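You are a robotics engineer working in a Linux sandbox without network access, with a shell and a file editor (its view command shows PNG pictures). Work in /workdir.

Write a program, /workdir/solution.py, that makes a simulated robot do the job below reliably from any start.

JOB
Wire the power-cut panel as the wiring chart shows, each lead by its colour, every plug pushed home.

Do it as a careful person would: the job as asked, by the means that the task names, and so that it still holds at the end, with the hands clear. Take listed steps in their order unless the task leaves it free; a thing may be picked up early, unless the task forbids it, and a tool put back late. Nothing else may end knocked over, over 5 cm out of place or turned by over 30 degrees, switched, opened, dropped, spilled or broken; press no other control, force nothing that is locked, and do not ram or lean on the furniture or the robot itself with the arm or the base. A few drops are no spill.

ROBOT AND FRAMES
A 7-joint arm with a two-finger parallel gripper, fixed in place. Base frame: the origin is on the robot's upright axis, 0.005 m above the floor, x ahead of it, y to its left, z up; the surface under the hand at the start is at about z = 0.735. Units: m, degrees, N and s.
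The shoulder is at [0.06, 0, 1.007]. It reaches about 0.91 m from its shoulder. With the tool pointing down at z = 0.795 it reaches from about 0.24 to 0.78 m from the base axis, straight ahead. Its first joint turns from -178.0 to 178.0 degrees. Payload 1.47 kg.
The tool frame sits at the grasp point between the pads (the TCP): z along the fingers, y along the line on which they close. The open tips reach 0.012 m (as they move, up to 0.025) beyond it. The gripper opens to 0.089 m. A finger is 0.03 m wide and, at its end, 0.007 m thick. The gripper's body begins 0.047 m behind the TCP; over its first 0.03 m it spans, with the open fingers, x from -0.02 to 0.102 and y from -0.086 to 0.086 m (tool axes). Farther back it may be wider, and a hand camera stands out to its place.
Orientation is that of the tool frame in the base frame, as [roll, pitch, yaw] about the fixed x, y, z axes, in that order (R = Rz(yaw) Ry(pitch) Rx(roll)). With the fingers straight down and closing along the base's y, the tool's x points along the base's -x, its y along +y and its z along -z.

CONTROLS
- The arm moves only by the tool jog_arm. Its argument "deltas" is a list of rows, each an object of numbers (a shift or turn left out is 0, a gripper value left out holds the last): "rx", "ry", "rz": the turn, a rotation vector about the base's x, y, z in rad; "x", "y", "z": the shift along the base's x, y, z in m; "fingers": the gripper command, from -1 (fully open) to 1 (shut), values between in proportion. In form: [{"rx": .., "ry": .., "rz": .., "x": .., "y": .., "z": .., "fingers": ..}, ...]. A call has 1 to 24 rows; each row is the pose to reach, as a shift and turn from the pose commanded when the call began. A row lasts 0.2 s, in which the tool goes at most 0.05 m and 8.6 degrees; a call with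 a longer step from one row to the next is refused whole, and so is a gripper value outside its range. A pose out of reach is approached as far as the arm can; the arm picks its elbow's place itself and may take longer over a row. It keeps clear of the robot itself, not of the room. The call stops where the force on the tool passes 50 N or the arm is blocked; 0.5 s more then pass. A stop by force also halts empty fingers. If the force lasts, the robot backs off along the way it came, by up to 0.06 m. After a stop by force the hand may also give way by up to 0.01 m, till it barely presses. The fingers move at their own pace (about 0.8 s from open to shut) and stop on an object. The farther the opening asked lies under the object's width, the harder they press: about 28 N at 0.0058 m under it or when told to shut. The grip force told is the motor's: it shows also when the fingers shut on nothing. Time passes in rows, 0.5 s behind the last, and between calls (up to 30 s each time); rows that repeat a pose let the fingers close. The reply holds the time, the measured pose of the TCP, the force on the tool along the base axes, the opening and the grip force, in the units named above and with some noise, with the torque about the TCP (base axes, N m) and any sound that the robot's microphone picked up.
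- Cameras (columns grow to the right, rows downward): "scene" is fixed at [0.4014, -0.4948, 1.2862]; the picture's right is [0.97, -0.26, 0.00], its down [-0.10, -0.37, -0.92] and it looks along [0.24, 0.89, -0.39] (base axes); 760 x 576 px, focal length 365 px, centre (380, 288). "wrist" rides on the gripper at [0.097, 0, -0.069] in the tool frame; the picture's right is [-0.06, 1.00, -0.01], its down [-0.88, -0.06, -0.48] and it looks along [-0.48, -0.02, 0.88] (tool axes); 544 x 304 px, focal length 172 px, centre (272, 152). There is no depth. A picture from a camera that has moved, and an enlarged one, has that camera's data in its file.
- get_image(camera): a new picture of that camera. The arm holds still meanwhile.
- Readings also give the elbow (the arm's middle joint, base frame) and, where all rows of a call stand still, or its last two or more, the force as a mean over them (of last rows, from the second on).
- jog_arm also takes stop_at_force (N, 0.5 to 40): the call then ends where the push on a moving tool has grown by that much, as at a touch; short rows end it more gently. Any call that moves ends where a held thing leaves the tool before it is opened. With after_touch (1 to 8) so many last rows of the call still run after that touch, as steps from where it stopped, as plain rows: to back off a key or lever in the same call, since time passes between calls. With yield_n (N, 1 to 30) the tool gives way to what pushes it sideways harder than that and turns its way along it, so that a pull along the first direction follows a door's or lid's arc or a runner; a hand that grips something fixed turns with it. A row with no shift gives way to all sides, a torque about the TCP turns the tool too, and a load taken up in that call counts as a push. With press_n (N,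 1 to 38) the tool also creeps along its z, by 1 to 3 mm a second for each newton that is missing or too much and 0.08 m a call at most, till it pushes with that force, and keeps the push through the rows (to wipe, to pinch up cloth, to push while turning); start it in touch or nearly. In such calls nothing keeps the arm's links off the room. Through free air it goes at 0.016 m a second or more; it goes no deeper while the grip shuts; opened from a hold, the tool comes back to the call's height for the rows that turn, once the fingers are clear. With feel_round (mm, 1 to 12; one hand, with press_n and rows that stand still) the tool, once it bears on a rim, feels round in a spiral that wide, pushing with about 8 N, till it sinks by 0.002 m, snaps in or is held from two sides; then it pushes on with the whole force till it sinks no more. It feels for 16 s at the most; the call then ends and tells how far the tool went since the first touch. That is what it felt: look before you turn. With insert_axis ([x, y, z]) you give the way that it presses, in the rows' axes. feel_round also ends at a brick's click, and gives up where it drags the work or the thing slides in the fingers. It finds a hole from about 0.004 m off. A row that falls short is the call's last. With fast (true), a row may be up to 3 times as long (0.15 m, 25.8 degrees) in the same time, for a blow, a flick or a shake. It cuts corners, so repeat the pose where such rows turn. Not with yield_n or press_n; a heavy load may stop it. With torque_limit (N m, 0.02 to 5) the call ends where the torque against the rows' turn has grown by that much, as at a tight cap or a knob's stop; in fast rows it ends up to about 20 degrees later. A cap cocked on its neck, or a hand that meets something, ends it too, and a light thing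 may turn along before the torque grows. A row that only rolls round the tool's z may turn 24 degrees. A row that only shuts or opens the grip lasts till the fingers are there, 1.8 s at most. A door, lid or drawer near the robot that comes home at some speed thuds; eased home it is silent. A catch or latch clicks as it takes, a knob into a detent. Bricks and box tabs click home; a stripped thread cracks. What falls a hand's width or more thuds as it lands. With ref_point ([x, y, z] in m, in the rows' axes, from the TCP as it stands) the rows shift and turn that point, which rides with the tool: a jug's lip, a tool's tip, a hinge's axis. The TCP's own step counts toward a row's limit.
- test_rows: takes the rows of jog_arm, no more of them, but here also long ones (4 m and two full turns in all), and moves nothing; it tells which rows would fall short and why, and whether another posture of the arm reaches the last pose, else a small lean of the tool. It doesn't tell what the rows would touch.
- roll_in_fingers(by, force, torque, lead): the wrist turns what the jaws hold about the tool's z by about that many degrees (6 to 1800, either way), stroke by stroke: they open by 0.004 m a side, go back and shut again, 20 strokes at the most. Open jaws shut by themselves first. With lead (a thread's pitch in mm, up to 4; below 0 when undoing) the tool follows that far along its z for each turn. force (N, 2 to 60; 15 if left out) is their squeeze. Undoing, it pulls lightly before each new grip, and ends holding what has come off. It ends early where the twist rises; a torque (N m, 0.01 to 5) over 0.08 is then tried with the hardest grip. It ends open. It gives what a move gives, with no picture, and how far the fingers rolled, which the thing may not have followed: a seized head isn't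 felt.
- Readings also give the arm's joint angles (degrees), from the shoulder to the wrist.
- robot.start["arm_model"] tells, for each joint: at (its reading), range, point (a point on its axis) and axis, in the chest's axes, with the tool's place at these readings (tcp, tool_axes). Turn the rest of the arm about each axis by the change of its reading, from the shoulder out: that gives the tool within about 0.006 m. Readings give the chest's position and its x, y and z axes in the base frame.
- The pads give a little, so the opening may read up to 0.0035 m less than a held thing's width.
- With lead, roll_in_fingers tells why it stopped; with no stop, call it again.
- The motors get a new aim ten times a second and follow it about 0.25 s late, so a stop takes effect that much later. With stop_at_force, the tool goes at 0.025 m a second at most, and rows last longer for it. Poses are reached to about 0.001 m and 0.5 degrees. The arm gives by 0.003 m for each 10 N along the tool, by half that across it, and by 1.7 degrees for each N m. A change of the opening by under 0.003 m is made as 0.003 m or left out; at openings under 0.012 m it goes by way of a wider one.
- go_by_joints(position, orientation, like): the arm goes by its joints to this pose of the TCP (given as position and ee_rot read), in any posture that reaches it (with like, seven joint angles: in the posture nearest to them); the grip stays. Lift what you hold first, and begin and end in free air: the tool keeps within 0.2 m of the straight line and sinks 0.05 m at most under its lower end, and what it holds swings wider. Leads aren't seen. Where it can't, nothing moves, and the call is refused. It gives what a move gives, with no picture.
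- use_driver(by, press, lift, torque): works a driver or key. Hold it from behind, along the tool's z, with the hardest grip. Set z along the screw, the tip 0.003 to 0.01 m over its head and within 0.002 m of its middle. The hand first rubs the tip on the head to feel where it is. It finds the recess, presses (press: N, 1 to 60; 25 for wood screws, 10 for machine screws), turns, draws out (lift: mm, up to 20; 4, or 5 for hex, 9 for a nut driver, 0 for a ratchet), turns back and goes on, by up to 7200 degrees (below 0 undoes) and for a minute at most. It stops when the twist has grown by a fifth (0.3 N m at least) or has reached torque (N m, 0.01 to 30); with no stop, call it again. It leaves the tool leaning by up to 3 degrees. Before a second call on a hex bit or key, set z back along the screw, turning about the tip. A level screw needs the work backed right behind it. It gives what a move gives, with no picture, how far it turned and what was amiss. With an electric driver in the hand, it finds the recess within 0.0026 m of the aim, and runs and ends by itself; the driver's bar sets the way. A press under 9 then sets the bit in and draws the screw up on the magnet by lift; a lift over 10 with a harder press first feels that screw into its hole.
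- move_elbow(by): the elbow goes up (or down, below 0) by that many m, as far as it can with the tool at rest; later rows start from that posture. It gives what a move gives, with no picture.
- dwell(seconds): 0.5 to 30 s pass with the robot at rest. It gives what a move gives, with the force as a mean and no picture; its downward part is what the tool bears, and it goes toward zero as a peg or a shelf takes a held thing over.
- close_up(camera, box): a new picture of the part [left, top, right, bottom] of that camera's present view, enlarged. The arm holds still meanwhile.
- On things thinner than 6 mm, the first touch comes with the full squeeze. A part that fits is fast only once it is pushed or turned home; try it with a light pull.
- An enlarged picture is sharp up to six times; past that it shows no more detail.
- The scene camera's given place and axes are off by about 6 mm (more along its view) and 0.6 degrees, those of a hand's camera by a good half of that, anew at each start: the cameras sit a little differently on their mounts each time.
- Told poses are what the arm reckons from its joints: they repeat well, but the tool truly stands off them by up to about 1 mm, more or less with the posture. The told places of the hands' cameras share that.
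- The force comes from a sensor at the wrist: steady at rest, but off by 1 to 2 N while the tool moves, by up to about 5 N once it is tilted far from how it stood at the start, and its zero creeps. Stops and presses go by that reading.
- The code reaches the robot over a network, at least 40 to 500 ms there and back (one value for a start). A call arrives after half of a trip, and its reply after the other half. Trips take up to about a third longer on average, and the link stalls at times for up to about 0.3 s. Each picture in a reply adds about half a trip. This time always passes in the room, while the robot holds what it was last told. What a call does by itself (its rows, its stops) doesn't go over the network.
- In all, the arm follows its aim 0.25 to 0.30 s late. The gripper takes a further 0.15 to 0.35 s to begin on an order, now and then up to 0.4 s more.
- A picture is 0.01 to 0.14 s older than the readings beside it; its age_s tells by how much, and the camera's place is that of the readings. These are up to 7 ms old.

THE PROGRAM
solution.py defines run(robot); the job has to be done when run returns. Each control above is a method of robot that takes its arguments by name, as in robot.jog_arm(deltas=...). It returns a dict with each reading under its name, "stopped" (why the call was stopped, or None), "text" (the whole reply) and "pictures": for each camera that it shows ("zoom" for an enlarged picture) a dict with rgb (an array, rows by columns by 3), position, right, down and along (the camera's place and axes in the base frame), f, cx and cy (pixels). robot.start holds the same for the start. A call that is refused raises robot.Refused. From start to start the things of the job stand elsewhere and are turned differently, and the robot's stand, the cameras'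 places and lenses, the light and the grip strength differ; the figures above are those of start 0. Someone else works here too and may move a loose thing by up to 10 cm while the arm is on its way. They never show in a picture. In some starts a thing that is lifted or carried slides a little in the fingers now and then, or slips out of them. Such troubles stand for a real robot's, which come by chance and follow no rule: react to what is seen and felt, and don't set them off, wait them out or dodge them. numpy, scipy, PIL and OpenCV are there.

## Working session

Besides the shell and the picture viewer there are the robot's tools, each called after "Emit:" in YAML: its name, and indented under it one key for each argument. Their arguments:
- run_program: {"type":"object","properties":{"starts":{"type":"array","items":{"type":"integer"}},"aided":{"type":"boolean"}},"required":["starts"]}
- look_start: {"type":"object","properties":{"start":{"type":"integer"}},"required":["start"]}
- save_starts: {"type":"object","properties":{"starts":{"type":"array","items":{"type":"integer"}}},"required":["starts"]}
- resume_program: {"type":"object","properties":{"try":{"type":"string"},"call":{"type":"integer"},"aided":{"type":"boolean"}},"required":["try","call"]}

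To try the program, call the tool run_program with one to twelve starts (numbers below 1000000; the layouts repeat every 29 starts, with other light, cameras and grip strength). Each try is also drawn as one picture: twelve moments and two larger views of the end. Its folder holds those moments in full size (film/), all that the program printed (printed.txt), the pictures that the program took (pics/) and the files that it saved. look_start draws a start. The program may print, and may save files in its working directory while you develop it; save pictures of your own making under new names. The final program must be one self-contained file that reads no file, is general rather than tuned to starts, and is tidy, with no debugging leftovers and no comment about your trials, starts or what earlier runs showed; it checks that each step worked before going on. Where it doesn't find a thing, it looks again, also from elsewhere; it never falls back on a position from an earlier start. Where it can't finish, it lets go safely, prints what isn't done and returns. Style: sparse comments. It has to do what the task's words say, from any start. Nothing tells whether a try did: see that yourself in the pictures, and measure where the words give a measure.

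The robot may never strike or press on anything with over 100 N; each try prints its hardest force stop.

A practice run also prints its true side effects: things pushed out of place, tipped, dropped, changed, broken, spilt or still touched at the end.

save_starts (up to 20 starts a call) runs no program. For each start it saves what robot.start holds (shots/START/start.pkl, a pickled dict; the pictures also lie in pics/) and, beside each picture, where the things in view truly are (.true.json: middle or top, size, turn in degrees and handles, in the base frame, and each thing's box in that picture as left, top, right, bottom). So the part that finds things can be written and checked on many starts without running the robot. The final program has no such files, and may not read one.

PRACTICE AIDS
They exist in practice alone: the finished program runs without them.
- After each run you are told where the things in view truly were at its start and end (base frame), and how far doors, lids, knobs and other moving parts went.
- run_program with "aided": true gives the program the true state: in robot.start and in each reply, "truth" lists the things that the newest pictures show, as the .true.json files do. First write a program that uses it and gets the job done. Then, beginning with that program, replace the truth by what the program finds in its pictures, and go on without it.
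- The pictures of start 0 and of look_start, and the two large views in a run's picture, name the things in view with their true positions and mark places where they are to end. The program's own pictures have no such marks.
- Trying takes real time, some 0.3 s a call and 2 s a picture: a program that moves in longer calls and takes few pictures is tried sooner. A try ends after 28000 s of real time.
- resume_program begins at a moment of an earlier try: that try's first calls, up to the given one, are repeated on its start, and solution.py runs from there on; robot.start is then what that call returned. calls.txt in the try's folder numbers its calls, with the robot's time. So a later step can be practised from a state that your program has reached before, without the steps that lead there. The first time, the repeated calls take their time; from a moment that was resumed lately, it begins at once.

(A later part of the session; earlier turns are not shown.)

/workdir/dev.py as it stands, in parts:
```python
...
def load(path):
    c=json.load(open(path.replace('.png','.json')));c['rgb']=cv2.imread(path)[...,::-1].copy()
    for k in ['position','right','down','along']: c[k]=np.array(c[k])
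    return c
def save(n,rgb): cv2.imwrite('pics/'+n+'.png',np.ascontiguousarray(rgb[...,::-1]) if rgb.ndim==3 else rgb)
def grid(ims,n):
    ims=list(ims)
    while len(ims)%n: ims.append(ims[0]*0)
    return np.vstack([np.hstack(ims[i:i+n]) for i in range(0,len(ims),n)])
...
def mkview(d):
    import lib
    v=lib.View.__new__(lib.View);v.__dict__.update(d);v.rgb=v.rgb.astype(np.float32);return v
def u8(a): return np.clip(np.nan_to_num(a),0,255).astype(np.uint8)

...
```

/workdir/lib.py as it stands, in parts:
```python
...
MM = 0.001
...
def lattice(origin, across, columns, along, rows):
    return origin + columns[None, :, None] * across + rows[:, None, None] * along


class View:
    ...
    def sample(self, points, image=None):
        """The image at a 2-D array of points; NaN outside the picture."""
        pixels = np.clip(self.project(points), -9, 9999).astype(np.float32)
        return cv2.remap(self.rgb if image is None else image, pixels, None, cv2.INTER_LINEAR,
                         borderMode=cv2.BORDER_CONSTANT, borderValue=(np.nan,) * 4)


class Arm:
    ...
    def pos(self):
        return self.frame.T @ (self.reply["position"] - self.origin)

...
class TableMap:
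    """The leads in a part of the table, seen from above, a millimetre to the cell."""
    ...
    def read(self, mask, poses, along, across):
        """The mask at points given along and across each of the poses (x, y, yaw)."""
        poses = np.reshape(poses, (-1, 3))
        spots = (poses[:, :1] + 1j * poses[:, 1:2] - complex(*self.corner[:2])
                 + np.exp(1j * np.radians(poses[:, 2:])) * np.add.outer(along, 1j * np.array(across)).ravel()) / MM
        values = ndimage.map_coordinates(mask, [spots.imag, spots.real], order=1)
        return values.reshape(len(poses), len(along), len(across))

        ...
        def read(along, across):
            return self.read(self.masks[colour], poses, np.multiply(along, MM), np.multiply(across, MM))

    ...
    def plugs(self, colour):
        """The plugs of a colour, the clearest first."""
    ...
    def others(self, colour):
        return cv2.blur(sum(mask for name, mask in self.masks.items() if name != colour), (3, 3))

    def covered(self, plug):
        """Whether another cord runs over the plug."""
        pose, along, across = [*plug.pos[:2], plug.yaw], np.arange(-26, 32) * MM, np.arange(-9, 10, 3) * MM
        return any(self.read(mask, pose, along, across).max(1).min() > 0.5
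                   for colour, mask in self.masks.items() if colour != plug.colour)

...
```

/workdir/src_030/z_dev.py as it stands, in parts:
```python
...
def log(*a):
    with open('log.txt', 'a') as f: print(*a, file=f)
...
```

```bash
cd /workdir && cat src/c_leads.py
```

```text
# ---------------------------------------------------------------- the leads

Plug = namedtuple("Plug", "colour pos yaw width score")
# Each colour against the table: its hue, the hue's leeway, and its strength.
TINTS = {"red": (6, 25, 0.65), "yellow": (48, 25, 0.65), "green": (125, 40, 0.3), "blue": (-137, 40, 0.4)}


def ramp(value, low, high):
    return np.clip((value - low) / (high - low), 0, 1)


def on_table(points, margin=0.0):
    return ((points[..., :2] > STRIP[0] + margin) & (points[..., :2] < STRIP[1] - margin)).all(-1)


def colour_masks(contrast):
    """How much each pixel looks like each lead, from 0 to 1."""
    def scaled(amount, strength, low, high):
        return ramp(amount / np.maximum(strength, ndimage.maximum_filter(cv2.blur(amount, (7, 7)), 21)), low, high)

    light = contrast.mean(2)
    chroma = contrast @ np.exp(2j * np.pi * np.arange(3) / 3)
    plain = ramp(abs(chroma), 0.32, 0.22)
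    masks = {"white": plain * ramp(light, 0.05, 0.22), "black": scaled(-plain * light, 0.85, 0.58, 0.82)}
    for colour, (hue, leeway, strength) in TINTS.items():
        off = abs(wrap(np.angle(chroma, deg=True) - hue))
        masks[colour] = scaled(abs(chroma) * ramp(off, leeway, 0.65 * leeway), strength, 0.35, 0.8)
    return {colour: cv2.GaussianBlur(mask, None, 0.7) for colour, mask in masks.items()}


def against_table(view, points):
    """The view's log ratio to the bare table, whose shading is followed smoothly."""
    log = np.log(view.sample(points) + 12)
    coarse, where = np.nan_to_num(log[::4, ::4]), points[::4, ::4]
    bare = coarse.any(2) & on_table(where)
    if not bare.any():
        return np.zeros_like(log)
    table = np.median(coarse[bare], 0)
    for _ in range(3):
        weight = (bare * np.exp(-((coarse - table) ** 2).sum(2) / 0.04))[..., None]
        table = table + (ndimage.gaussian_filter(weight * (coarse - table), (2.5, 9, 0))
                         / (ndimage.gaussian_filter(weight, (2.5, 9, 0)) + 0.01))
    return np.nan_to_num(log - cv2.resize(table, log.shape[1::-1]))


class TableMap:
    """The leads in a part of the table, seen from above, a millimetre to the cell."""

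    def __init__(self, views, low, high, height=8 * MM):
        self.corner = np.array([low[0], low[1], height])
        points = lattice(self.corner, X, np.arange(0, high[0] - low[0], MM), Y, np.arange(0, high[1] - low[1], MM))
        offsets = abs(np.array([points[0, :, 0] - view.pos[0] for view in views]))
        self.points, self.contrast = points, np.zeros(points.shape)
        self.masks, self.seamless = ({colour: np.zeros(points.shape[:2]) for colour in CHART} for _ in range(2))
        for view, offset in zip(views, offsets):
            own = offset == offsets.min(0)
            lapping, wider = (ndimage.maximum_filter1d(own, size) for size in (17, 61))
            contrast = against_table(view, points[:, wider]) * (points[:, wider, 1:2] <= -2 * MM)
            self.contrast[:, own] = contrast[:, own[wider]]
            for colour, mask in colour_masks(contrast).items():
                self.masks[colour][:, own] = mask[:, own[wider]]
                self.seamless[colour][:, lapping] = np.maximum(self.seamless[colour][:, lapping], mask[:, lapping[wider]])
        self.bare = cv2.blur(ramp(np.linalg.norm(self.contrast, axis=2), 0.5, 0.25), (41, 41))

    def read(self, mask, poses, along, across):
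        """The mask at points given along and across each of the poses (x, y, yaw)."""
        poses = np.reshape(poses, (-1, 3))
        spots = (poses[:, :1] + 1j * poses[:, 1:2] - complex(*self.corner[:2])
                 + np.exp(1j * np.radians(poses[:, 2:])) * np.add.outer(along, 1j * np.array(across)).ravel()) / MM
        values = ndimage.map_coordinates(mask, [spots.imag, spots.real], order=1)
        return values.reshape(len(poses), len(along), len(across))

    def likeness(self, colour, poses, width):
        """How well a plug's body, with the cord behind it, fits at each pose."""
        def read(along, across):
            return self.read(self.masks[colour], poses, np.multiply(along, MM), np.multiply(across, MM))

        def mean(along, across):
            return read(along, across).mean((1, 2))

        def cord(end):
            return read(end * np.arange(18, 32, 4), [-1.5, 1.5]).max(2).mean(1) - mean([end * 19], [-5, 5]) / 2

        length, inner, outer = np.linspace(-12, 12, 7), width / 2 / MM - 1.5, width / 2 / MM + 1.5
        corners = [-inner, inner]
        signs = [mean(length, [inner]) - mean(length, [outer]), mean(length, [-inner]) - mean(length, [-outer]),
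                 mean([12.5], corners) - mean([16], corners), mean([-12.5], corners) - mean([-16], corners),
                 cord(-1) - cord(1), ramp(self.read(self.bare, poses, [0], [0]).ravel(), 0.05, 0.3)]
        return np.prod(np.maximum(signs, 0.01), 0) ** 0.2

    def fit(self, colour, pose, width):
        for size in (2, 1, 1, 0.5, 0.25):
            poses = pose + size * np.mgrid[-1:2, -1:2, -1:2].reshape(3, -1).T * [MM, MM, 3]
            scores = self.likeness(colour, poses, width)
            pose = poses[scores.argmax()]
        return Plug(colour, np.r_[pose[:2], 0], 90 + wrap(pose[2] - 90), width, scores.max())

    def plugs(self, colour):
        """The plugs of a colour, the clearest first."""
        mask = self.masks[colour]
        spots = self.points[::2, ::2][(cv2.blur(mask, (9, 9)) - cv2.blur(mask, (35, 35)))[::2, ::2] > 0.25]
        poses = np.reshape([(x, y, yaw) for x, y, _ in spots[on_table(spots, -0.005)] for yaw in range(0, 360, 12)], (-1, 3))
        widths = {SOCKETS[socket][0].width for socket in CHART[colour]}
        scores = np.max([self.likeness(colour, poses, width) for width in widths], 0)
        found = []
        while len(found) < 5 and (scores > 0.25).any():
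            pose = poses[scores.argmax()]
            fits = [self.fit(colour, pose + [0, 0, turn], width) for turn, width in product((0, 180), widths)]
            found.append(max(fits, key=lambda plug: plug.score))
            scores[np.linalg.norm(poses[:, :2] - pose[:2], axis=1) < 0.02] = 0
        return sorted((plug for plug in found if plug.score > 0.45), key=lambda plug: -plug.score)

    def follow(self, colour, start, end=None):
        """The way of a cord from one point to another, or else to where it is last seen."""
        own, points = cv2.GaussianBlur(self.seamless[colour], None, 1)[::2, ::2], self.points[::2, ::2]
        if colour in ("black", "white"):
            own = own * np.where(on_table(points, -4 * MM) & (points[..., 1] < -0.015), 1, 0.3)
        hidden = 0.35 * np.minimum(1, self.others(colour)[::2, ::2]) * on_table(points, 0.012)
        cost, index = (1 / (np.maximum(own, hidden) ** 2 + 0.02)).ravel(), np.arange(own.size).reshape(own.shape)
        links = [(index[:, :-1], index[:, 1:], 1), (index[:-1], index[1:], 1),
                 (index[:-1, :-1], index[1:, 1:], 1.41), (index[:-1, 1:], index[1:, :-1], 1.41)]
        graph = sum(sparse.csr_matrix((size * (cost[a] + cost[b]).ravel() / 2, (a.ravel(), b.ravel())), (own.size,) * 2)
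                    for a, b, size in links)
        points = points.reshape(-1, 3) * [1, 1, 0]
        effort, previous = sparse.csgraph.dijkstra(graph, False, cdist([start], points).argmin(), True)
        if end is None:
            seen = np.flatnonzero(own.ravel() > 0.5)
            seen = np.r_[effort.argmin(), seen[effort[seen].argsort()]]
            way = [seen[(np.arange(len(seen)) - 0.35 * effort[seen]).argmax()]]
        else:
            way = [cdist([end], points).argmin()]
        while previous[way[-1]] >= 0:
            way.append(previous[way[-1]])
        return points[way[::-1]]

    def others(self, colour):
        return cv2.blur(sum(mask for name, mask in self.masks.items() if name != colour), (3, 3))

    def covered(self, plug):
        """Whether another cord runs over the plug."""
        pose, along, across = [*plug.pos[:2], plug.yaw], np.arange(-26, 32) * MM, np.arange(-9, 10, 3) * MM
        return any(self.read(mask, pose, along, across).max(1).min() > 0.5
                   for colour, mask in self.masks.items() if colour != plug.colour)

    def crowded(self, plug):
        """Whether another cord lies where the fingers come down."""
        beside = np.outer([-1, 1], plug.width / 2 + np.arange(0, 12) * MM).ravel()
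        return self.read(self.others(plug.colour), [*plug.pos[:2], plug.yaw], np.arange(-19, 13) * MM, beside).max() > 0.5

    def runs_under(self, path, colour):
        """Which points of a lead's path have a cord of this colour over them."""
        fine = spaced(path, MM)
        over = fine[self.read(self.masks[colour], fine, [0], [0]).ravel() > 0.55]
        return (cdist(path, over) < LINK).any(1)


def plug_gap(view, socket, place):
    """How far the socket's plug stands out from being home; None if no plug is seen there."""
    kind = SOCKETS[socket][0]
    top = TableMap([view], place - [0.05, 0.065, 0], place + [0.05, 0.01, 0], place[2] + kind.height / 2)
    poses = np.array([(place[0] + x * MM, -y * MM, yaw) for x in range(-4, 5) for y in range(13, 27) for yaw in (82, 90, 98)])
    plug = top.fit(COLOUR[socket], poses[top.likeness(COLOUR[socket], poses, kind.width).argmax()], kind.width)
    return -plug.pos[1] - BODY / 2 - 1.5 * MM if plug.score > 0.35 else None
```

```bash
cd /workdir && cat src/b_panel.py && cat src/z_dev.py build.sh ed.py
```

```text
# ---------------------------------------------------------------- the panel

ENOUGH_SOCKETS = 9


def spot_panel(view, yaws):
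    """Best match of the row white - black - warm-coloured - grey that faces the base: score, origin, yaw."""
    cell = 0.005
    red, least, grey = view.rgb[..., 0], view.rgb[..., 1:].min(2), view.rgb.mean(2)
    warm = np.clip(((red - least) / (red + 25) - 0.15) / 0.25, 0, 1) * (red > view.rgb[..., 1])
    image = np.dstack([warm, np.log(grey + 15)]).astype(np.float32)
    columns, rows = np.arange(-0.9, 0.9, cell), np.arange(0.25, 1.05, cell)
    best = (-1.0, None, None)
    for yaw in yaws:
        points = lattice(0.06 * Z, heading(yaw), columns, heading(yaw + 90), rows)
        top = view.sample(points, image)
        seen = np.isfinite(top[..., 0]).astype(np.float32)
        top = np.dstack([np.nan_to_num(top), seen])

        def patch(x, y, length, depth):
            mean = cv2.blur(top, (int(length / cell) | 1, int(depth / cell) | 1), borderType=cv2.BORDER_CONSTANT)
            mean = np.roll(mean, (-round(y / cell), -round(x / cell)), (0, 1))
            return np.where(mean[..., 2:] > 0.5, mean[..., :2] / np.maximum(mean[..., 2:], 0.5), np.nan)

        terminal, router = patch(0.025, 0.04, 0.10, 0.07), patch(0.195, 0.05, 0.17, 0.09)
        battery, phone = patch(0.42, 0.05, 0.22, 0.10), patch(0.62, 0.05, 0.11, 0.09)
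        around = (patch(0.42, -0.04, 0.22, 0.05) + np.nan_to_num(patch(0.42, 0.135, 0.22, 0.05))) / 2
        colour = battery[..., 0] - (router[..., 0] + phone[..., 0] + around[..., 0]) / 2
        shade = np.clip(terminal[..., 1] - router[..., 1], 0, 1.5)
        score = np.nan_to_num(colour * shade)
        if score.max() > best[0]:
            best = (score.max(), points.reshape(-1, 3)[score.argmax()] * [1, 1, 0], yaw)
    return best


def edge_heading(view, middle, yaw):
    """The heading near yaw along which the panel's long edges run."""
    def sharpness(angle):
        points = lattice(middle + 0.05 * Z, heading(angle), np.arange(-0.33, 0.33, 0.003),
                         heading(angle + 90), np.arange(-0.05, 0.1, 0.001))
        return (np.nansum(np.diff(np.log(view.sample(points) + 15), axis=0), axis=1) ** 2).sum()

    return max(yaw + np.arange(-14, 14, 0.25), key=sharpness)


def panel_guesses(arm):
    """Rough places of the panel, each confirmed from above; the hand looks round if the first fails."""
    def views():
        yield View(arm.robot.start["pictures"]["scene"]).reframe(arm.origin, arm.frame)
        first = np.degrees(np.arctan2(*arm.robot.start["position"][1::-1]))
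        for turn in (0, 40, 80, -40):
            arm.go_to(0.42 * heading(first + turn) + 0.33 * Z, first + turn, 15)
            yield arm.look()

    for view in views():
        score, origin, yaw = spot_panel(view, np.arange(-180, 180, 4.0))
        if score > 0.3:
            arm.go_to(origin + turned(yaw) @ [0.33, -0.12, 0.3], yaw + 90, 28)
            above = arm.look()
            _, origin, yaw = spot_panel(above, yaw + np.arange(-24, 24, 2.0))
            score, origin, yaw = spot_panel(above, [edge_heading(above, origin + 0.33 * heading(yaw), yaw)])
            if score > 0.5:
                yield origin, yaw


def scan_panel(arm):
    """Pictures of the print and the sockets, with the hand turned three ways."""
    views = []
    stations = np.linspace(0.03, 0.62, 6)
    arm.fingers(0.014)
    for yaw, lean, places in ((5, 22, stations), (90, 25, (0.46, 0.2)), (175, 3, stations)):
        for x in places:
            arm.camera_to(np.array([x, -0.13, 0.195]) + 0.055 * heading(yaw), yaw, lean)
            views.append(arm.look(np.array([x, 0.012, 0.045]), arm.zoom_for(0.34, 0.16)))
    return views


def match_print(views):
    """Features on the devices' tops that two views share: the views' numbers and the rays in each."""
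    cell, sift, found = 0.5 * MM, cv2.SIFT_create(contrastThreshold=0.02), []
    corner = np.array([-0.06, 0.075, 0.057])
    points = lattice(corner, X, np.arange(0, 0.78, cell), -Y, np.arange(0, 0.11, cell))
    for view in views:
        grey = view.sample(points).mean(2)
        inside = cv2.erode(np.isfinite(grey).astype(np.uint8), np.ones((15, 15)))
        keys, looks = sift.detectAndCompute(np.nan_to_num(grey).astype(np.uint8), inside)
        places = corner + (np.reshape([key.pt for key in keys], (-1, 2)) - 0.25) @ [X, -Y] * cell
        found.append((places, looks, (places - view.pos) @ view.axes))
    pairs, rays = [], []
    for i, (places, looks, ray) in enumerate(found):
        for j, (places2, looks2, ray2) in enumerate(found[:i]):
            if min(len(places), len(places2)) < 2:
                continue
            good = [m for m, second in cv2.BFMatcher().knnMatch(looks, looks2, 2)
                    if m.distance < 0.7 * second.distance
                    and np.linalg.norm(places[m.queryIdx] - places2[m.trainIdx]) < 0.04]
            for m in sorted(good, key=lambda m: m.distance)[:40] if len(good) > 11 else []:
                pairs.append((i, j))
                rays.append((ray[m.queryIdx], ray2[m.trainIdx]))
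    return np.array(pairs), np.array(rays)


def calibrate(views):
    """Finds how the camera truly sits on the hand and corrects the views. Gives that error and the print's points."""
    pairs, rays = match_print(views)
    if len(pairs) < 150:
        return None, None
    places, axes = np.array([v.pos for v in views]), np.array([v.axes for v in views])
    spread = np.r_[[4 * MM] * 3, [0.007] * 3, [0.25 * MM] * places.size]

    def meet(unknown):
        error = unknown * spread
        eyes = (places + axes @ error[:3] + error[6:].reshape(-1, 3))[pairs]
        lines = np.einsum("nkij,nkj->nki", (axes @ Rotation.from_rotvec(error[3:6]).as_matrix())[pairs], rays)
        normal, base = np.cross(lines[:, 0], lines[:, 1]), eyes[:, 1] - eyes[:, 0]
        size = np.linalg.norm(normal, axis=1)
        reach = (np.cross(base, lines[:, 1]) * normal).sum(1) / size ** 2
        return (base * normal).sum(1) / size, eyes[:, 0] + reach[:, None] * lines[:, 0]

    unknown = np.zeros(len(spread))
    for noise in (3 * MM, 0.8 * MM, 0.25 * MM):
        unknown = least_squares(lambda u: np.r_[np.arctan(meet(u)[0] / noise), u], unknown, max_nfev=40).x
    error, (miss, points) = unknown * spread, meet(unknown)
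    for view, sag in zip(views, error[6:].reshape(-1, 3)):
        view.correct(error[:6]).pos += sag
    apart = np.linalg.norm(places[pairs[:, 0]] - places[pairs[:, 1]], axis=1)
    return error[:6], points[(abs(miss) < 0.3 * MM) & (apart > 0.05)]


def rim_strength(face, kind, cell):
    """How much the face, a log-brightness picture, looks like a dark hole in a light rim on all four sides."""
    half = np.array(kind.rim) / 2
    x, z = np.meshgrid(*[np.arange(-n, n + 1) * cell for n in (half / cell).astype(int) + 5])
    if kind is BARREL:
        outside, upright = np.hypot(x, z) - half[0], abs(x) > abs(z)
    else:
        outside, upright = np.maximum(abs(x) - half[0], abs(z) - half[1]), abs(x) - half[0] > abs(z) - half[1]
    rim, hole = np.exp(-(outside / (0.45 * MM)) ** 2), np.exp(-((outside + 1.3 * MM) / (0.45 * MM)) ** 2)
    sides = [upright & (x < 0), upright & (x > 0), ~upright & (z < 0), ~upright & (z > 0)]
    steps = [cv2.filter2D(face, -1, rim * side / rim[side].sum() - hole * side / hole[side].sum()) for side in sides]
    return np.prod(np.maximum(steps, 0), 0) ** 0.25


def nearest_point(eyes, through):
    """The point nearest to all these lines, and how far each passes from it."""
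    lines = (through - eyes) / np.linalg.norm(through - eyes, axis=1)[:, None]
    across = np.eye(3) - lines[:, :, None] * lines[:, None]
    point = np.linalg.solve(across.sum(0), np.einsum("nij,nj->i", across, eyes))
    return point, np.linalg.norm(np.einsum("nij,nj->ni", across, point - eyes), axis=1)


def find_sockets(views, print_points, margin):
    """Triangulates the sockets that at least two views show, on a face that lies this margin before the print."""
    cell = 0.25 * MM
    top = np.median(print_points[abs(print_points[:, 0] - 0.42) > 0.15, 2])
    front = np.percentile(print_points[abs(print_points[:, 2] - top) < 2 * MM, 1], 5) - margin
    points = lattice(np.array([0, front, top - 0.0185]), X, np.arange(-0.06, 0.72, cell), Z, np.arange(-0.016, 0.016, cell))
    maps = {kind: [] for kind in (BARREL, LAN, USB)}
    for view in views:
        face = np.log(view.sample(points).mean(2) + 20)
        inside = cv2.erode(np.isfinite(face).astype(np.uint8), np.ones((49, 69)), borderValue=0)
        for kind in maps:
            maps[kind].append(inside * rim_strength(np.nan_to_num(face), kind, cell))
    xs = points[0, :, 0]
    along = {kind: ndimage.gaussian_filter1d(np.max(maps[kind], axis=(0, 1)) ** 2, 3 * MM / cell) for kind in maps}
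    fits = [(shift, scale) for shift in np.arange(-0.04, 0.04, MM) for scale in np.arange(0.93, 1.07, 0.004)]
    shift, scale = max(fits, key=lambda f: sum(np.interp(f[0] + f[1] * x, xs, along[kind]) ** 0.5
                                               for kind, x in SOCKETS.values()))
    sockets = {}
    for name, (kind, x) in SOCKETS.items():
        window = abs(xs - shift - scale * x) < 0.012
        peaks = np.array([m[:, window].max() for m in maps[kind]])
        spots = np.array([points[:, window].reshape(-1, 3)[m[:, window].argmax()] for m in maps[kind]])
        use = list(np.flatnonzero(peaks > max(0.03, 0.3 * peaks.max())))
        while len(use) > 1 and name not in sockets:
            point, miss = nearest_point(np.array([views[i].pos for i in use]), spots[use])
            if miss.max() < 0.7 * MM:
                sockets[name] = point
            use.pop(miss.argmax())
    return sockets


def fit_row(found):
    """The straight row through the sockets found, if most lie on it: its origin, its yaw, and all places from there."""
    if len(found) < ENOUGH_SOCKETS:
        return None
    nominal = np.array([[1, SOCKETS[name][1]] for name in found])
    places = np.array(list(found.values()))
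    line = least_squares(lambda u: (nominal @ u.reshape(2, 3) - places).ravel(),
                         np.linalg.lstsq(nominal, places, rcond=None)[0].ravel(), loss="cauchy", f_scale=0.3 * MM)
    origin, along = line.x.reshape(2, 3)
    yaw = np.degrees(np.arctan2(along[1], along[0]))
    sockets = {name: x * along @ turned(yaw) + SOCKET_HEIGHT * Z for name, (_, x) in SOCKETS.items()}
    offsets = {name: off for name, off in zip(found, -line.fun.reshape(-1, 3) @ turned(yaw))
               if np.linalg.norm(off * [0.5, 1, 1]) < MM}
    for name, off in offsets.items():
        sockets[name] += off[0] * X
    return (origin - SOCKET_HEIGHT * Z, yaw, sockets) if len(offsets) >= ENOUGH_SOCKETS else None


def locate_panel(arm):
    """Puts the arm in the panel's frame and gives the places of the sockets."""
    for origin, yaw in panel_guesses(arm):
        room = arm.origin, arm.frame
        arm.reframe(origin, yaw)
        views = scan_panel(arm)
        error, print_points = calibrate(views)
        for margin in () if error is None else (8, 14, 2, 20):
            row = fit_row(find_sockets(views, print_points, margin * MM))
            if row:
                origin, yaw, sockets = row
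                arm.camera_error = error
                arm.reframe(origin, yaw)
                return sockets
        arm.shift(0.15 * Z)
        arm.origin, arm.frame = room
    raise GiveUp("the panel was not found")




# ======== development logging
import pickle
np.set_printoptions(precision=1, suppress=True, linewidth=200)
LOG = []; DATA = {'surveys': [], 'inspect': [], 'close': []}; BRIEF = []; MAPS = []; VIEWS = []; CALLS = [0]
def log(*a):
    with open('log.txt', 'a') as f: print(*a, file=f)
def S(s): return COLOUR[s][:3] + 'LR'[CHART[COLOUR[s]].index(s)]
def P(p): return '%s%d(%.0f,%.0f,%.0f;%.2f)' % (p.colour, p.width * 1000 + .5, p.pos[0] * 1e3, p.pos[1] * 1e3, p.yaw, p.score)
def I(v, k=1000): return '[' + ' '.join('%.0f' % (x * k) for x in v) + ']'
def px(p): return np.c_[(p[:, 0] + 0.12) * 1000, -p[:, 1] * 1000 - 1].round().astype(np.int32)
def tplugs(arm, truth, colour):
    out = []
    for t in truth or []:
        if t['name'] == colour + ' plug':
            y = t['yaw'] + 90 - np.degrees(np.arctan2(arm.frame[1, 0], arm.frame[0, 0]))
            c = arm.frame.T @ (np.array(t['centre']) - arm.origin) + heading(y) * (0.048 - t['size'][2]) / 2
            out.append((c, round(wrap(y)), t['tilt'], round(1000 * np.ptp(t['foot_top_z']))))
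    return out
def wrapm(cls, name, after, before=None):
    f = getattr(cls, name)
    def g(self, *a, **k):
        if before: before(self, *a, **k)
        r = f(self, *a, **k)
        if after: after(self, r, *a, **k)
        return r
    setattr(cls, name, g)
def plan(L):
    done = frozenset(); o = []
    while len(done) < len(L.loose):
        s = min((s for s in L.loose if s not in done), key=lambda s: L.cost(s, done)); c = L.cost(s, done) - L.remaining(done | {s}); done |= {s}
        o.append(S(s) + (':%.1f' % c if c > 0.25 else ''))
    return ' '.join(o)
def _survey(s, r, *a):
    n, L = len(MAPS), s.layout
    im = np.clip(np.exp(L.table.contrast) * 140, 0, 255).astype(np.uint8)[::-1, :, ::-1].copy()
    for p in L.paths.values():
        for q in px(p): cv2.circle(im, tuple(q.tolist()), 0, (255, 255, 0), -1)
    for p in L.loose.values():
        q = np.array([p.pos + turned(p.yaw) @ [a, b, 0] for a, b in ((-.016, -.011), (-.016, .011), (.016, .011), (.034, 0), (.016, -.011))])
        cv2.polylines(im, [px(q)], True, (255, 0, 255) if p.score else (0, 255, 0), 1)
    cv2.putText(im, str(n), (4, 16), 0, 0.6, (0, 255, 255), 2)
    MAPS.append(im); flush()
    log('--- survey', n, 'call', CALLS[0], plan(L))
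    log('  all', ' '.join(P(p) for p in L.loose.values()), {c: len(p) for c, p in L.paths.items()}, s.arm.reply['joint angles'])
    DATA['surveys'].append(dict(views=VIEWS[-4:], filled=set(s.filled), sockets=s.sockets, shoulder=s.arm.shoulder, call=CALLS[0]))
wrapm(Wiring, 'survey', _survey)
wrapm(Arm, 'look', lambda s, v, *a, **k: VIEWS.append(dict(v.__dict__, rgb=v.rgb.astype(np.uint8))))
def _table(s, r):
    DATA['frame'] = dict(origin=s.arm.origin.tolist(), frame=s.arm.frame.tolist(), error=s.arm.camera_error.tolist(), sockets={k: v.tolist() for k, v in s.sockets.items()})
wrapm(Wiring, 'touch_table', _table)
wrapm(Wiring, 'look_closer', lambda s, r, spot: DATA['close'].append((len(MAPS) - 1, spot, VIEWS[-1])))
def flush(): i = (len(MAPS) - 1) // 6; cv2.imwrite('maps%d.png' % i, np.vstack(MAPS[6 * i:]))
def _wire(s, r, so):
    flush()
    BRIEF.append(str(len(s.filled)) if so in s.filled else S(so) + ''.join(MARK)); MARK.clear()
MARK = []
wrapm(Wiring, 'wire', _wire, lambda s, so: log('wire', S(so), P(s.layout.loose[so]), 'pinned %.1f' % s.layout.pinned(so) * bool(s.layout.pinned(so))))
wrapm(TableMap, 'covered', lambda s, r, p: r and log('  covered'))
def _move(s, r, so, tried):
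    link = r[1]; r = r[:1] + r[2:]
    if r[1]:
        cv2.polylines(MAPS[-1], [px(r[3][:12])], False, (255, 255, 255), 1); a, b = px(np.array([r[1].pos, r[2].pos])); cv2.arrowedLine(MAPS[-1], tuple(a.tolist()), tuple(b.tolist()), (0, 255, 0), 1)
        log('  clear %.1f link %d to' % (r[0], link), I(r[2].pos), '%.0f' % r[2].yaw, 'plug', I(r[3][0]))
    else: log('  clear: NONE')
wrapm(Layout, 'best_clearing', _move)
wrapm(Wiring, 'lay_clear', lambda s, r, so, w=0: MARK.append('~') if r else log('  not worth', w))
wrapm(Wiring, 'take', lambda s, r, g: (log('  take', I(g.pos), I(g[1:4], 1), r > 0, 'dz %.1f' % (s.arm.pos[2] * 1000 - g.pos[2] * 1000), 'o %.1f' % (s.arm.opening * 1000), 'call', CALLS[0]), r or MARK.append('t')))
wrapm(Wiring, 'topple', lambda s, r, *a: (log('  topple'), MARK.append('r')))
wrapm(Wiring, 'put_down', lambda s, r, *a: (log('  put_down'), MARK.append('p')))
PEAK = [0]; MOUTH = [None]
def _press(s, r, *a): log('  press', r, '%.0f N' % PEAK[0], 'lean %.1f' % s.arm.angles[1]); PEAK[0] = 0; MOUTH[0] = None; r == 'home' or MARK.append(r[0])
def _held(s, so, mouth, lean, first):
    arm = s.arm; MOUTH[0] = mouth
    if 'truth' in arm.reply and not MARK:
        c = arm.pos + s.sockets[so] - (BODY / 2 + SOCKETS[so][0].tip) * Y - mouth
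        t = tplugs(arm, arm.robot.get_image(camera='wrist').get('truth'), COLOUR[so])
        t = min(t, key=lambda q: np.linalg.norm(q[0] - c)) if t else None
        if t and (abs(t[0] - c).max() > 2.2 * MM or abs(t[2] - 90) > 2): log('  held', (t[0] - c) * 1000, t[1:])
wrapm(Wiring, 'press', _press, _held)
def _inspect(s, r, so):
    DATA['inspect'].append((so, s.sockets[so], VIEWS[-1])); log('  inspect', S(so), r and round(r * 1000, 1))
wrapm(Wiring, 'inspect', _inspect)
def _jog(s, r, *a, **k):
    heard = [l for l in s.reply['text'].split('\n') if l.startswith('heard') and 'snap' not in l]
    why = str(s.reply['stopped']).split(';')[0].replace('the force on the tool changed by as much as was asked', 'touch%s' % k.get('stop_at_force'))
    if not r or heard: log('      !', why[11:90], *heard, I(s.pos), s.force)
    if MOUTH[0] is not None: PEAK[0] = max(PEAK[0], -s.force[1]); log('    push', (s.pos - MOUTH[0]) * 1000, s.force, s.heard('snap'), '%.1f' % s.angles[1])
    if 'left the tool' in why: MARK.append('D')
wrapm(Arm, 'jog', _jog)
wrapm(Arm, 'move', lambda s, r, pos, *a, **k: r or s.reply['stopped'] or log('      short', I(s.pos - pos), s.reply['joint angles']))
class Counted:
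    def __init__(self, robot): self.r, self.start, self.Refused = robot, robot.start, robot.Refused
    def __getattr__(self, name):
        def f(**k):
            CALLS[0] += 1
            try:
                r = getattr(self.r, name)(**k)
                q = r.get('joint angles') or [0] * 7
                if abs(q[2]) > 60 and not self.__dict__.get('odd'): log('      posture', name, CALLS[0], q)
                if q[3]: self.odd = abs(q[2]) > 60
                return r
            except self.Refused as e: log('      refused', name, str(e)[:200]); raise
        return f
_run = run
def run(robot):
    import traceback
    try: _run(Counted(robot))
    except Exception: log(traceback.format_exc()); print(traceback.format_exc()[-600:])
    pickle.dump(DATA, open('data.pkl', 'wb'))
    print(' '.join(BRIEF))
#!/bin/bash
cd /workdir; cat src/[a-y]_*.py > lib.py
if [ "$1" = dev ]; then cat lib.py src/z_main.py src/z_dev.py $2 > solution.py; else cat lib.py ${1:-src/z_main.py} > solution.py; fi
python -c "import solution"
def sub(f,a,b):
    s=open(f).read(); assert s.count(a)==1,(f,a,s.count(a)); open(f,'w').write(s.replace(a,b))
def cut(f,a,b,new):
    s=open(f).read(); i=s.index(a); j=s.index(b,i) if b else len(s); open(f,'w').write(s[:i]+new+s[j:])
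A,B,C,D,E,F,M,V=['src/%s.py'%n for n in 'a_base b_panel c_leads d_hand e_cords f_job z_main z_dev'.split()]
```

```bash
cd /workdir && ls; cat cl.py lg.sh mp.py t23.py; ls -d tries/* runs/* 2>/dev/null | tail -40
```

```text
ba1.py
build.sh
cal0.npy
cl.py
dev.py
e5.py
e6.py
e7.py
e_state.py
ed.py
exp_base.py
g1.py
held.pkl
lg.sh
lib.py
lib_old.py
mkexp.py
mp.py
p.py
paths.pkl
pics
runs
shots
sock.pkl
solution.py
src
src_015
src_018
src_020
src_030
start0
t1.py
t10.py
t11.py
t12.py
t13.py
t14.py
t15.py
t16.py
t17.py
t18.py
t19.py
t2.py
t20.py
t21.py
t22.py
t23.py
t24.py
t3.py
t4.py
t5.py
t6.py
t7.py
t8.py
t9.py
ta.py
tb.py
tools_ov.py
# usage: cl.py run:n ... -> close look with the grip drawn
from t18 import *
import re
ims=[]
for a in sys.argv[1:]:
    r,n=a.split(':');n=int(n)
    d=pickle.load(open(f'runs/{r}/data.pkl','rb'))
    txt=open(f'runs/{r}/log.txt').read().split('--- survey %d '%n)[1].split('--- survey')[0]
    _,spot,v=[c for c in d['close'] if c[0]==n][-1];v=dev.mkview(v)
    m=re.search(r'take \[(.*?)\] \[(.*?)\]',txt)
    c=spot*[1,1,0]+.004*Z;k=2500
    im=dev.u8(v.sample(lattice(c,X,np.arange(-110,110)/k,-Y,np.arange(-110,110)/k))).copy()
    if m:
        p=np.array(m[1].split(),float)/1000;A=hand_axes(*np.array(m[2].split(),float));o=.013 if re.search(r'link [1-9]',txt) and 'not worth' not in txt else .021
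        for s in (-1,1):
            q=np.array([p+A@[x,s*(o/2+y),.025] for x,y in((-.015,0),(.015,0),(.015,.007),(-.015,.007))])-c
            cv2.polylines(im,[(q[:,:2]*[k,-k]+110).astype(np.int32)],True,(255,0,255),1)
    cv2.putText(im,a[9:],(2,12),0,.45,(255,255,0));ims.append(im)
dev.save('m1',dev.grid(ims,min(5,len(ims))))
#!/bin/bash
grep -v '^    push\|^  all' runs/$1/log.txt | sed -n "/survey ${2:-0} /,/survey ${3:-99} /p" | cut -c1-150
import sys,cv2,numpy as np
# usage: mp.py run x0 x1 n n n
r=sys.argv[1];x0,x1=int(sys.argv[2])+120,int(sys.argv[3])+120
ims=[]
for n in map(int,sys.argv[4:]):
    im=cv2.imread(f'runs/{r}/maps{n//6}.png');h=250
    im=im[(n%6)*h:(n%6+1)*h,x0:x1].copy();cv2.putText(im,str(n),(4,240),0,0.6,(0,255,255),2);ims.append(im)
k=max(1,min(len(ims),1100//(x1-x0)))
while len(ims)%k: ims.append(ims[0]*0)
cv2.imwrite('pics/m1.png',np.vstack([np.hstack(ims[i:i+k]) for i in range(0,len(ims),k)]))
from t18 import *
import lib_old
ims=[];N=0;sc=[]
for f in sorted(glob.glob('runs/02[03]_*/data.pkl')):
    d=pickle.load(open(f,'rb'))
    items=[([dev.mkview(v)],s-.08,s+.08) for n,s,v in d['close']]+[([dev.mkview(v) for v in s['views']],(-0.12, -0.25), (0.91, 0)) for s in d['surveys'][:20:4]]
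    for it in items:
        T=TableMap(*it);O=lib_old.TableMap.__new__(lib_old.TableMap);O.__dict__=T.__dict__
        for c in CHART:
            a,b=O.plugs(c),T.plugs(c);N+=len(b)
            same=lambda p,q:np.linalg.norm(p.pos-q.pos)<.004 and abs(wrap(p.yaw-q.yaw))<12
            sc+=[(p.score,q.score) for p in a for q in b if same(p,q)]
            for tag,u,v in (('old',a,b),('new',b,a)):
                for p in u:
                    if p.score>.52 and not any(same(p,q) for q in v) and (len(it[0])>1 or np.linalg.norm(p.pos[:2]-it[1][:2]-.08)<.04) and not(p.pos[1]>-.025 and abs(p.yaw%180-90)<30):
                        im=cv2.resize(cv2.getRectSubPix(np.clip(np.exp(T.contrast)*140,0,255).astype(np.uint8),(80,80),tuple(((p.pos-T.corner)[:2]*1000).astype(float)))[::-1],(110,110))
                        cv2.arrowedLine(im,(55,55),tuple((55+30*heading(-p.yaw)[:2]).astype(int).tolist()),(255,0,255),1);cv2.putText(im,'%s %s %.2f'%(tag,c[:3],p.score),(0,10),0,.4,(255,255,0));ims.append(im)
print(N,len(ims),np.percentile(sc,[1,5,50],axis=0))
dev.save('m1',dev.grid(ims[:60],10))
runs/020_start12
runs/020_start13
runs/020_start14
runs/020_start15
runs/020_start16
runs/020_start17
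runs/020_start3
runs/020_start6
runs/021_start13
runs/022_start3
runs/023_start18
runs/023_start19
runs/023_start20
runs/023_start21
runs/023_start22
runs/023_start23
runs/023_start24
runs/023_start25
runs/023_start26
runs/023_start27
runs/023_start28
runs/024_start20
runs/025_start22
runs/026_start22
runs/027_start22
runs/028_start22
runs/029_start22
runs/030_start29
runs/030_start30
runs/030_start31
runs/030_start32
runs/030_start33
runs/030_start34
runs/030_start36
runs/030_start42
runs/030_start48
runs/030_start49
runs/030_start50
runs/030_start51
runs/031_start30
```

```bash
cd /workdir && cat t18.py; grep -h "take" runs/030_*/log.txt | awk '{print $(NF-6), $(NF-4), $(NF-2)}' | sort | awk '{printf "%s/%s/%s ", substr($1,1,1),$2,$3}' | fold -w 200; echo; python cl.py 030_start30:10 030_start30:9 030_start30:11; ./lg.sh 030_start30 9 12
```

```text
import dev,pickle,glob,time,sys,types
from lib import *
def layout(run,n):
    s=pickle.load(open(f'runs/{run}/data.pkl','rb'))['surveys'][n]
    return Layout(types.SimpleNamespace(shoulder=s['shoulder']),s['sockets'],s['filled'],[dev.mkview(v) for v in s['views']])
def short(s): return COLOUR[s][:3]+'LR'[CHART[COLOUR[s]].index(s)]
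def plan(L):
    done=frozenset();o=[]
    while len(done)<len(L.loose):
        s=min((s for s in L.loose if s not in done),key=lambda s:L.cost(s,done));c=L.cost(s,done)-L.remaining(done|{s});done|={s}
        o.append(short(s)+(':%.1f'%c if c>0.25 else ''))
    return ' '.join(o)
def px(p): return np.c_[(p[:,0]+0.12)*1000,-p[:,1]*1000-1].round().astype(np.int32)
def draw(L):
    im=np.clip(np.exp(L.table.contrast)*140,0,255).astype(np.uint8)[::-1].copy()
    for p in L.paths.values(): cv2.polylines(im,[px(p)],False,(0,255,255),1)
    return im
if __name__=='__main__':
    for k in range(2,10):
        t=time.time();L=layout('015_start%d'%k,0);t1=time.time();print(k,plan(L),'%.1f %.1f'%(t1-t,time.time()-t1))
    ims=[]
    for k,n,so in ((9,15,'router LAN 2'),(9,16,'router LAN 2'),(9,14,'router LAN 2'),(3,2,'terminal POWER'),(3,15,'battery LIGHT'),(6,7,'terminal POWER'),(8,12,'battery LIGHT'),(3,8,'battery USB'),(3,24,'router WAN'),(6,0,'router POWER'),(6,17,'terminal POWER'),(3,19,'battery 9 V')):
        L=layout('015_start%d'%k,n);t=time.time();m=L.clearing_move(so,[]);im=draw(L)
        print(k,n,so,L.loose[so].score>0,'pinned',L.pinned(so),m and (m[0].lean,m[0].roll),'%.1f'%(time.time()-t))
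        if m:
            cv2.polylines(im,[px(m[2])],False,(255,0,255),2);a,b=px(np.array([m[0].pos,m[1].pos]));cv2.arrowedLine(im,tuple(a.tolist()),tuple(b.tolist()),(255,255,255),1)
        x=int(np.clip(px(L.path(so))[6,0]-190,0,650));ims.append(im[:220,x:x+380])
    dev.save('m1',dev.grid(ims,3))
F/1.8/0.0 F/10.6/21.1 F/3.1/13.2 F/3.2/12.8 F/3.2/12.8 F/3.2/12.8 F/3.2/13.2 F/3.3/12.8 F/3.3/13.1 F/3.4/12.7 F/3.4/12.8 F/3.4/13.1 F/3.5/12.7 F/3.6/12.8 F/3.7/12.8 F/3.9/22.5 F/7.0/19.2 T/-0.0/12.0 T
/-0.0/12.0 T/-0.0/12.0 T/-0.0/12.0 T/-0.0/12.0 T/-0.0/12.0 T/-0.0/12.0 T/-0.0/12.2 T/-0.0/14.7 T/-0.0/15.1 T/-0.0/15.2 T/-0.0/16.8 T/-0.0/17.2 T/-0.0/3.2 T/-0.0/9.9 T/-0.0/9.9 T/-0.0/9.9 T/-0.1/12.0 T
/-0.1/12.0 T/-0.1/12.0 T/-0.1/12.0 T/-0.1/12.0 T/-0.1/12.0 T/-0.1/15.2 T/-0.1/17.3 T/-0.1/2.8 T/-0.1/3.5 T/-0.2/12.0 T/-0.2/12.0 T/-0.2/12.0 T/-0.2/12.2 T/-0.2/12.2 T/-0.2/15.3 T/-0.2/16.8 T/-0.2/17.2
 T/-0.2/17.2 T/-0.2/3.2 T/-0.2/3.6 T/-0.3/12.0 T/-0.3/15.2 T/-0.3/17.2 T/-0.3/3.6 T/-0.3/3.6 T/-0.3/3.6 T/-0.4/12.0 T/-0.4/12.0 T/-0.4/12.0 T/-0.4/12.2 T/-0.4/12.2 T/-0.4/12.2 T/-0.4/15.4 T/-0.4/15.4 
T/-0.4/15.6 T/-0.4/3.2 T/-0.4/3.5 T/-0.4/3.6 T/-0.5/12.0 T/-0.5/13.1 T/-0.6/12.0 T/-0.7/12.0 T/-0.9/15.1 T/0.0/12.0 T/0.0/12.0 T/0.0/15.2 T/0.0/18.4 T/0.1/12.0 T/0.1/12.0 T/0.1/12.0 T/0.1/12.0 T/0.1/1
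2.0 T/0.1/12.0 T/0.1/12.0 T/0.1/12.0 T/0.1/12.0 T/0.1/12.0 T/0.1/12.0 T/0.1/12.0 T/0.1/13.2 T/0.1/13.2 T/0.1/14.9 T/0.1/15.2 T/0.1/15.2 T/0.1/15.2 T/0.1/15.4 T/0.1/15.4 T/0.1/2.6 T/0.1/3.2 T/0.1/3.2 T
/0.1/3.6 T/0.1/3.6 T/0.2/12.0 T/0.2/12.0 T/0.2/12.0 T/0.2/12.0 T/0.2/12.0 T/0.2/12.2 T/0.2/12.2 T/0.2/15.2 T/0.2/15.2 T/0.2/15.2 T/0.2/15.3 T/0.2/15.4 T/0.2/18.4 T/0.2/3.2 T/0.2/3.6 T/0.2/9.9 T/0.3/12
.0 T/0.3/12.0 T/0.3/12.0 T/0.3/14.7 T/0.3/14.7 T/0.3/15.2 T/0.3/15.2 T/0.3/15.2 T/0.3/17.3 T/0.3/17.3 T/0.3/2.4 T/0.3/3.2 T/0.3/3.5 T/0.3/3.6 T/0.3/3.6 T/0.4/12.0 T/0.4/12.0 T/0.4/12.0 T/0.4/12.0 T/0.
4/12.0 T/0.4/12.0 T/0.4/12.0 T/0.4/12.8 T/0.4/14.7 T/0.4/15.1 T/0.4/15.1 T/0.4/15.2 T/0.4/15.2 T/0.4/16.8 T/0.4/17.2 T/0.4/3.2 T/0.4/9.9 T/0.5/12.0 T/0.5/12.0 T/0.5/12.0 T/0.5/12.0 T/0.5/12.0 T/0.5/12
.2 T/0.5/12.2 T/0.5/14.7 T/0.5/15.1 T/0.5/15.2 T/0.5/15.2 T/0.5/15.2 T/0.5/15.2 T/0.5/15.3 T/0.5/3.1 T/0.5/3.5 T/0.6/12.0 T/0.6/12.0 T/0.6/12.0 T/0.6/12.0 T/0.6/12.2 T/0.6/14.8 T/0.6/2.4 T/0.6/2.8 T/0
.7/12.0 T/0.7/12.0 T/0.7/12.2 T/0.7/15.1 T/0.7/15.2 T/0.7/15.2 T/0.7/3.6 T/0.7/9.9 T/0.8/12.0 T/0.8/12.0 T/0.8/15.2 T/0.8/15.2 T/0.8/17.2 T/0.9/12.0 T/0.9/15.2 T/0.9/15.3 T/0.9/9.9 T/1.0/12.0 T/1.0/12
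.4 T/1.0/15.2 T/1.3/12.0 T/1.4/3.2 T/2.0/3.2 T/2.1/9.9 T/2.7/2.9 
--- survey 9 call 274 blaL:0.5 bluL:0.4 yelL redL:1.3 bluR redR
wire yelL yellow15(-18,-33,126;0.58) 
  take [-15 -39 31] [126 8 0] True dz 0.4 o 15.1 call 280
  press home 15 N lean 8.6
--- survey 10 call 304 blaL:0.5 bluL:0.4 redL:1.2 bluR redR
wire redL red12(95,-135,166;0.00) 
      refused go_by_joints it found no way there; nothing moved
  take [113 -138 31] [184 8 0] True dz 1.3 o 12.0 call 311
      ! row 1: the force on the tool passed its limit at 381 N (the readings are from a [112 -137 35] [ 0.8 -1.3  6.6]
--- survey 11 call 323 redR:1.2 redL:0.3 blaL bluL:1.0 bluR
wire redR red12(616,-152,2;0.77) pinned 0.0
  take [609 -152 31] [0 8 0] True dz 0.7 o 12.0 call 329
  press home 12 N lean 8.5
--- survey 12 call 351 redL:1.2 blaL bluL:1.7 bluR
```

View /workdir/pics/m1.png

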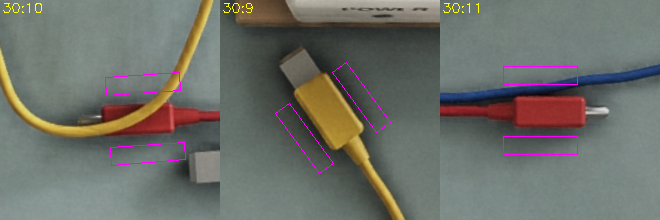

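```bash
cd /workdir && ./build.sh dev && cat > t25.py <<'EOF'
from t18 import *
import re
ims=[];N=0
for f in sorted(glob.glob('runs/0[23][03]_*/data.pkl')):
    d=pickle.load(open(f,'rb'));log=open(f.replace('data.pkl','log.txt')).read()
    seen=set()
    for n,s,v in d['close']:
        if n in seen: continue
        seen.add(n)
        txt=log.split('--- survey %d '%n)[1].split('--- survey')[0]
        m=re.search(r'wire \w+ ([a-z]+)',txt)
        if not m: continue
        c=m[1];V=dev.mkview(v);T=TableMap([V],s-.08,s+.08)
        ps=[p for p in T.plugs(c) if np.linalg.norm(p.pos-s)<.025]
        if not ps: continue
        p=ps[0];N+=1
        h=p.width/2/MM-1
        ov=T.read(T.others(c),[*p.pos[:2],p.yaw],np.arange(-14,15)*MM,np.linspace(-h,h,9)*MM).max()
        if ov>0.25 or T.covered(p):
            im=dev.u8(V.sample(lattice(p.pos+.008*Z,X,np.arange(-60,60)/1500,-Y,np.arange(-60,60)/1500))).copy()
            t=re.search(r'take.*(True|False) dz (\S+) o (\S+)',txt)
            cv2.putText(im,'%s:%d %.2f %s'%(f.split('start')[1][:2],n,ov,'C'*T.covered(p)),(0,10),0,.35,(255,255,0))
            cv2.putText(im,(t[2]+' '+t[3] if t else '')+(' home' if 'home' in txt else ''),(0,115),0,.35,(255,255,255));ims.append((ov,im))
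print(N,len(ims))
ims.sort(key=lambda a:a[0])
dev.save('m1',dev.grid([i for _,i in ims][:54],9))
EOF
python t25.py
```

```text
454 301
```

View /workdir/pics/m1.png

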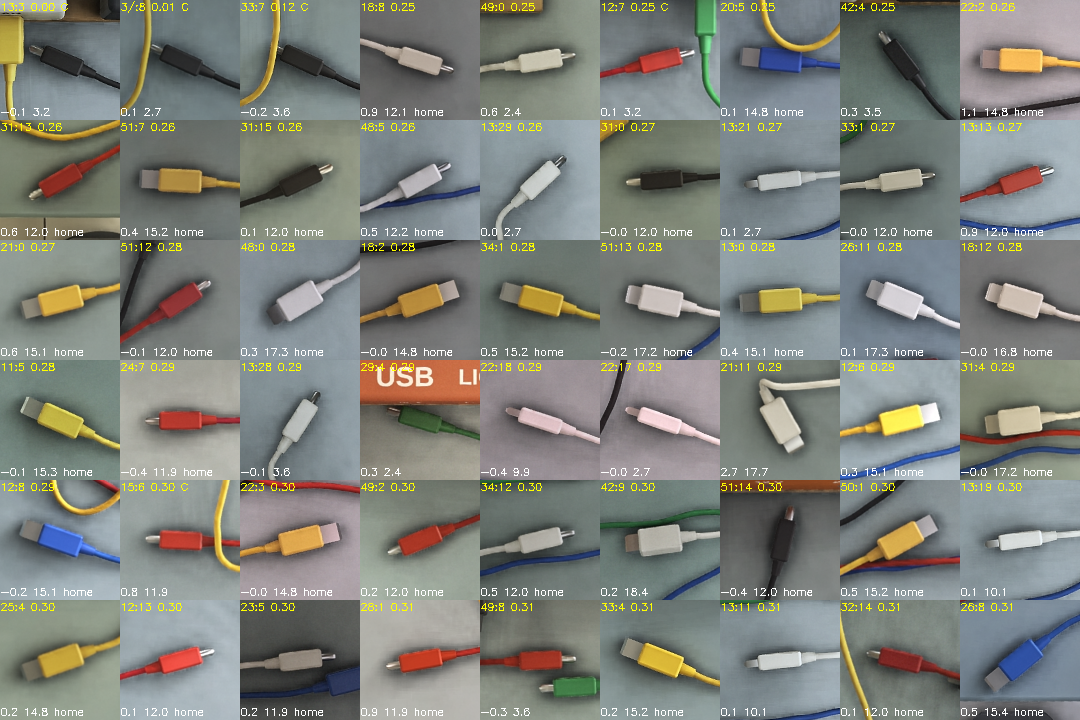

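```bash
cd /workdir && python - <<'EOF'
s=open('t25.py').read()
s=s.replace("ov=T.read(T.others(c),[*p.pos[:2],p.yaw],np.arange(-14,15)*MM,np.linspace(-h,h,9)*MM).max()",
"ov=max((T.read(mk,[*p.pos[:2],p.yaw],np.arange(-12,13)*MM,np.arange(-h,h+.1)*MM)>.5).sum() for cc,mk in T.masks.items() if cc!=c)")
s=s.replace("ov>0.25 or T.covered(p)","ov>0").replace("key=lambda a:a[0]","key=lambda a:-a[0]").replace("[:54]","[:36]").replace("%.2f","%d")
open('t25.py','w').write(s)
EOF
python t25.py
```

```text
454 19
```

View /workdir/pics/m1.png

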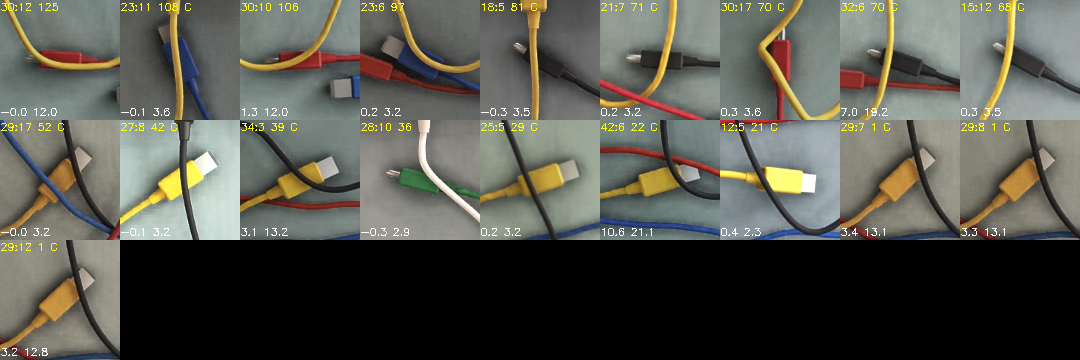

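```bash
cd /workdir && ls runs/030_start30 | head -20; sed -n 305,314p runs/030_start30/calls.txt | cut -c1-260; for r in runs/030_*; do awk -v r=${r#runs/} '/--- survey/{n=$3} /take/&&/False/{printf "%s:%s ", r, n}' $r/log.txt; done > /tmp/f.txt; cat /tmp/f.txt; python cl.py $(cat /tmp/f.txt | tr ' ' '\n' | head -15)
```

```text
calls.txt
data.pkl
film
film.png
log.txt
maps0.png
maps1.png
maps2.png
maps3.png
pics
printed.txt
solution.py
305 599.1 s jog_arm
306 602.8 s jog_arm
307 605.0 s jog_arm
308 606.0 s jog_arm
309 608.4 s jog_arm
310 611.8 s jog_arm
311 616.5 s jog_arm
312 619.6 s go_by_joints
313 619.8 s close_up
314 622.4 s go_by_joints
030_start29:6 030_start29:7 030_start29:8 030_start29:12 030_start30:6 030_start30:7 030_start31:7 030_start31:8 030_start32:6 030_start34:3 030_start42:6 030_start42:19 030_start42:23 030_start42:24 030_start42:25 030_start42:26 030_start42:27 
```

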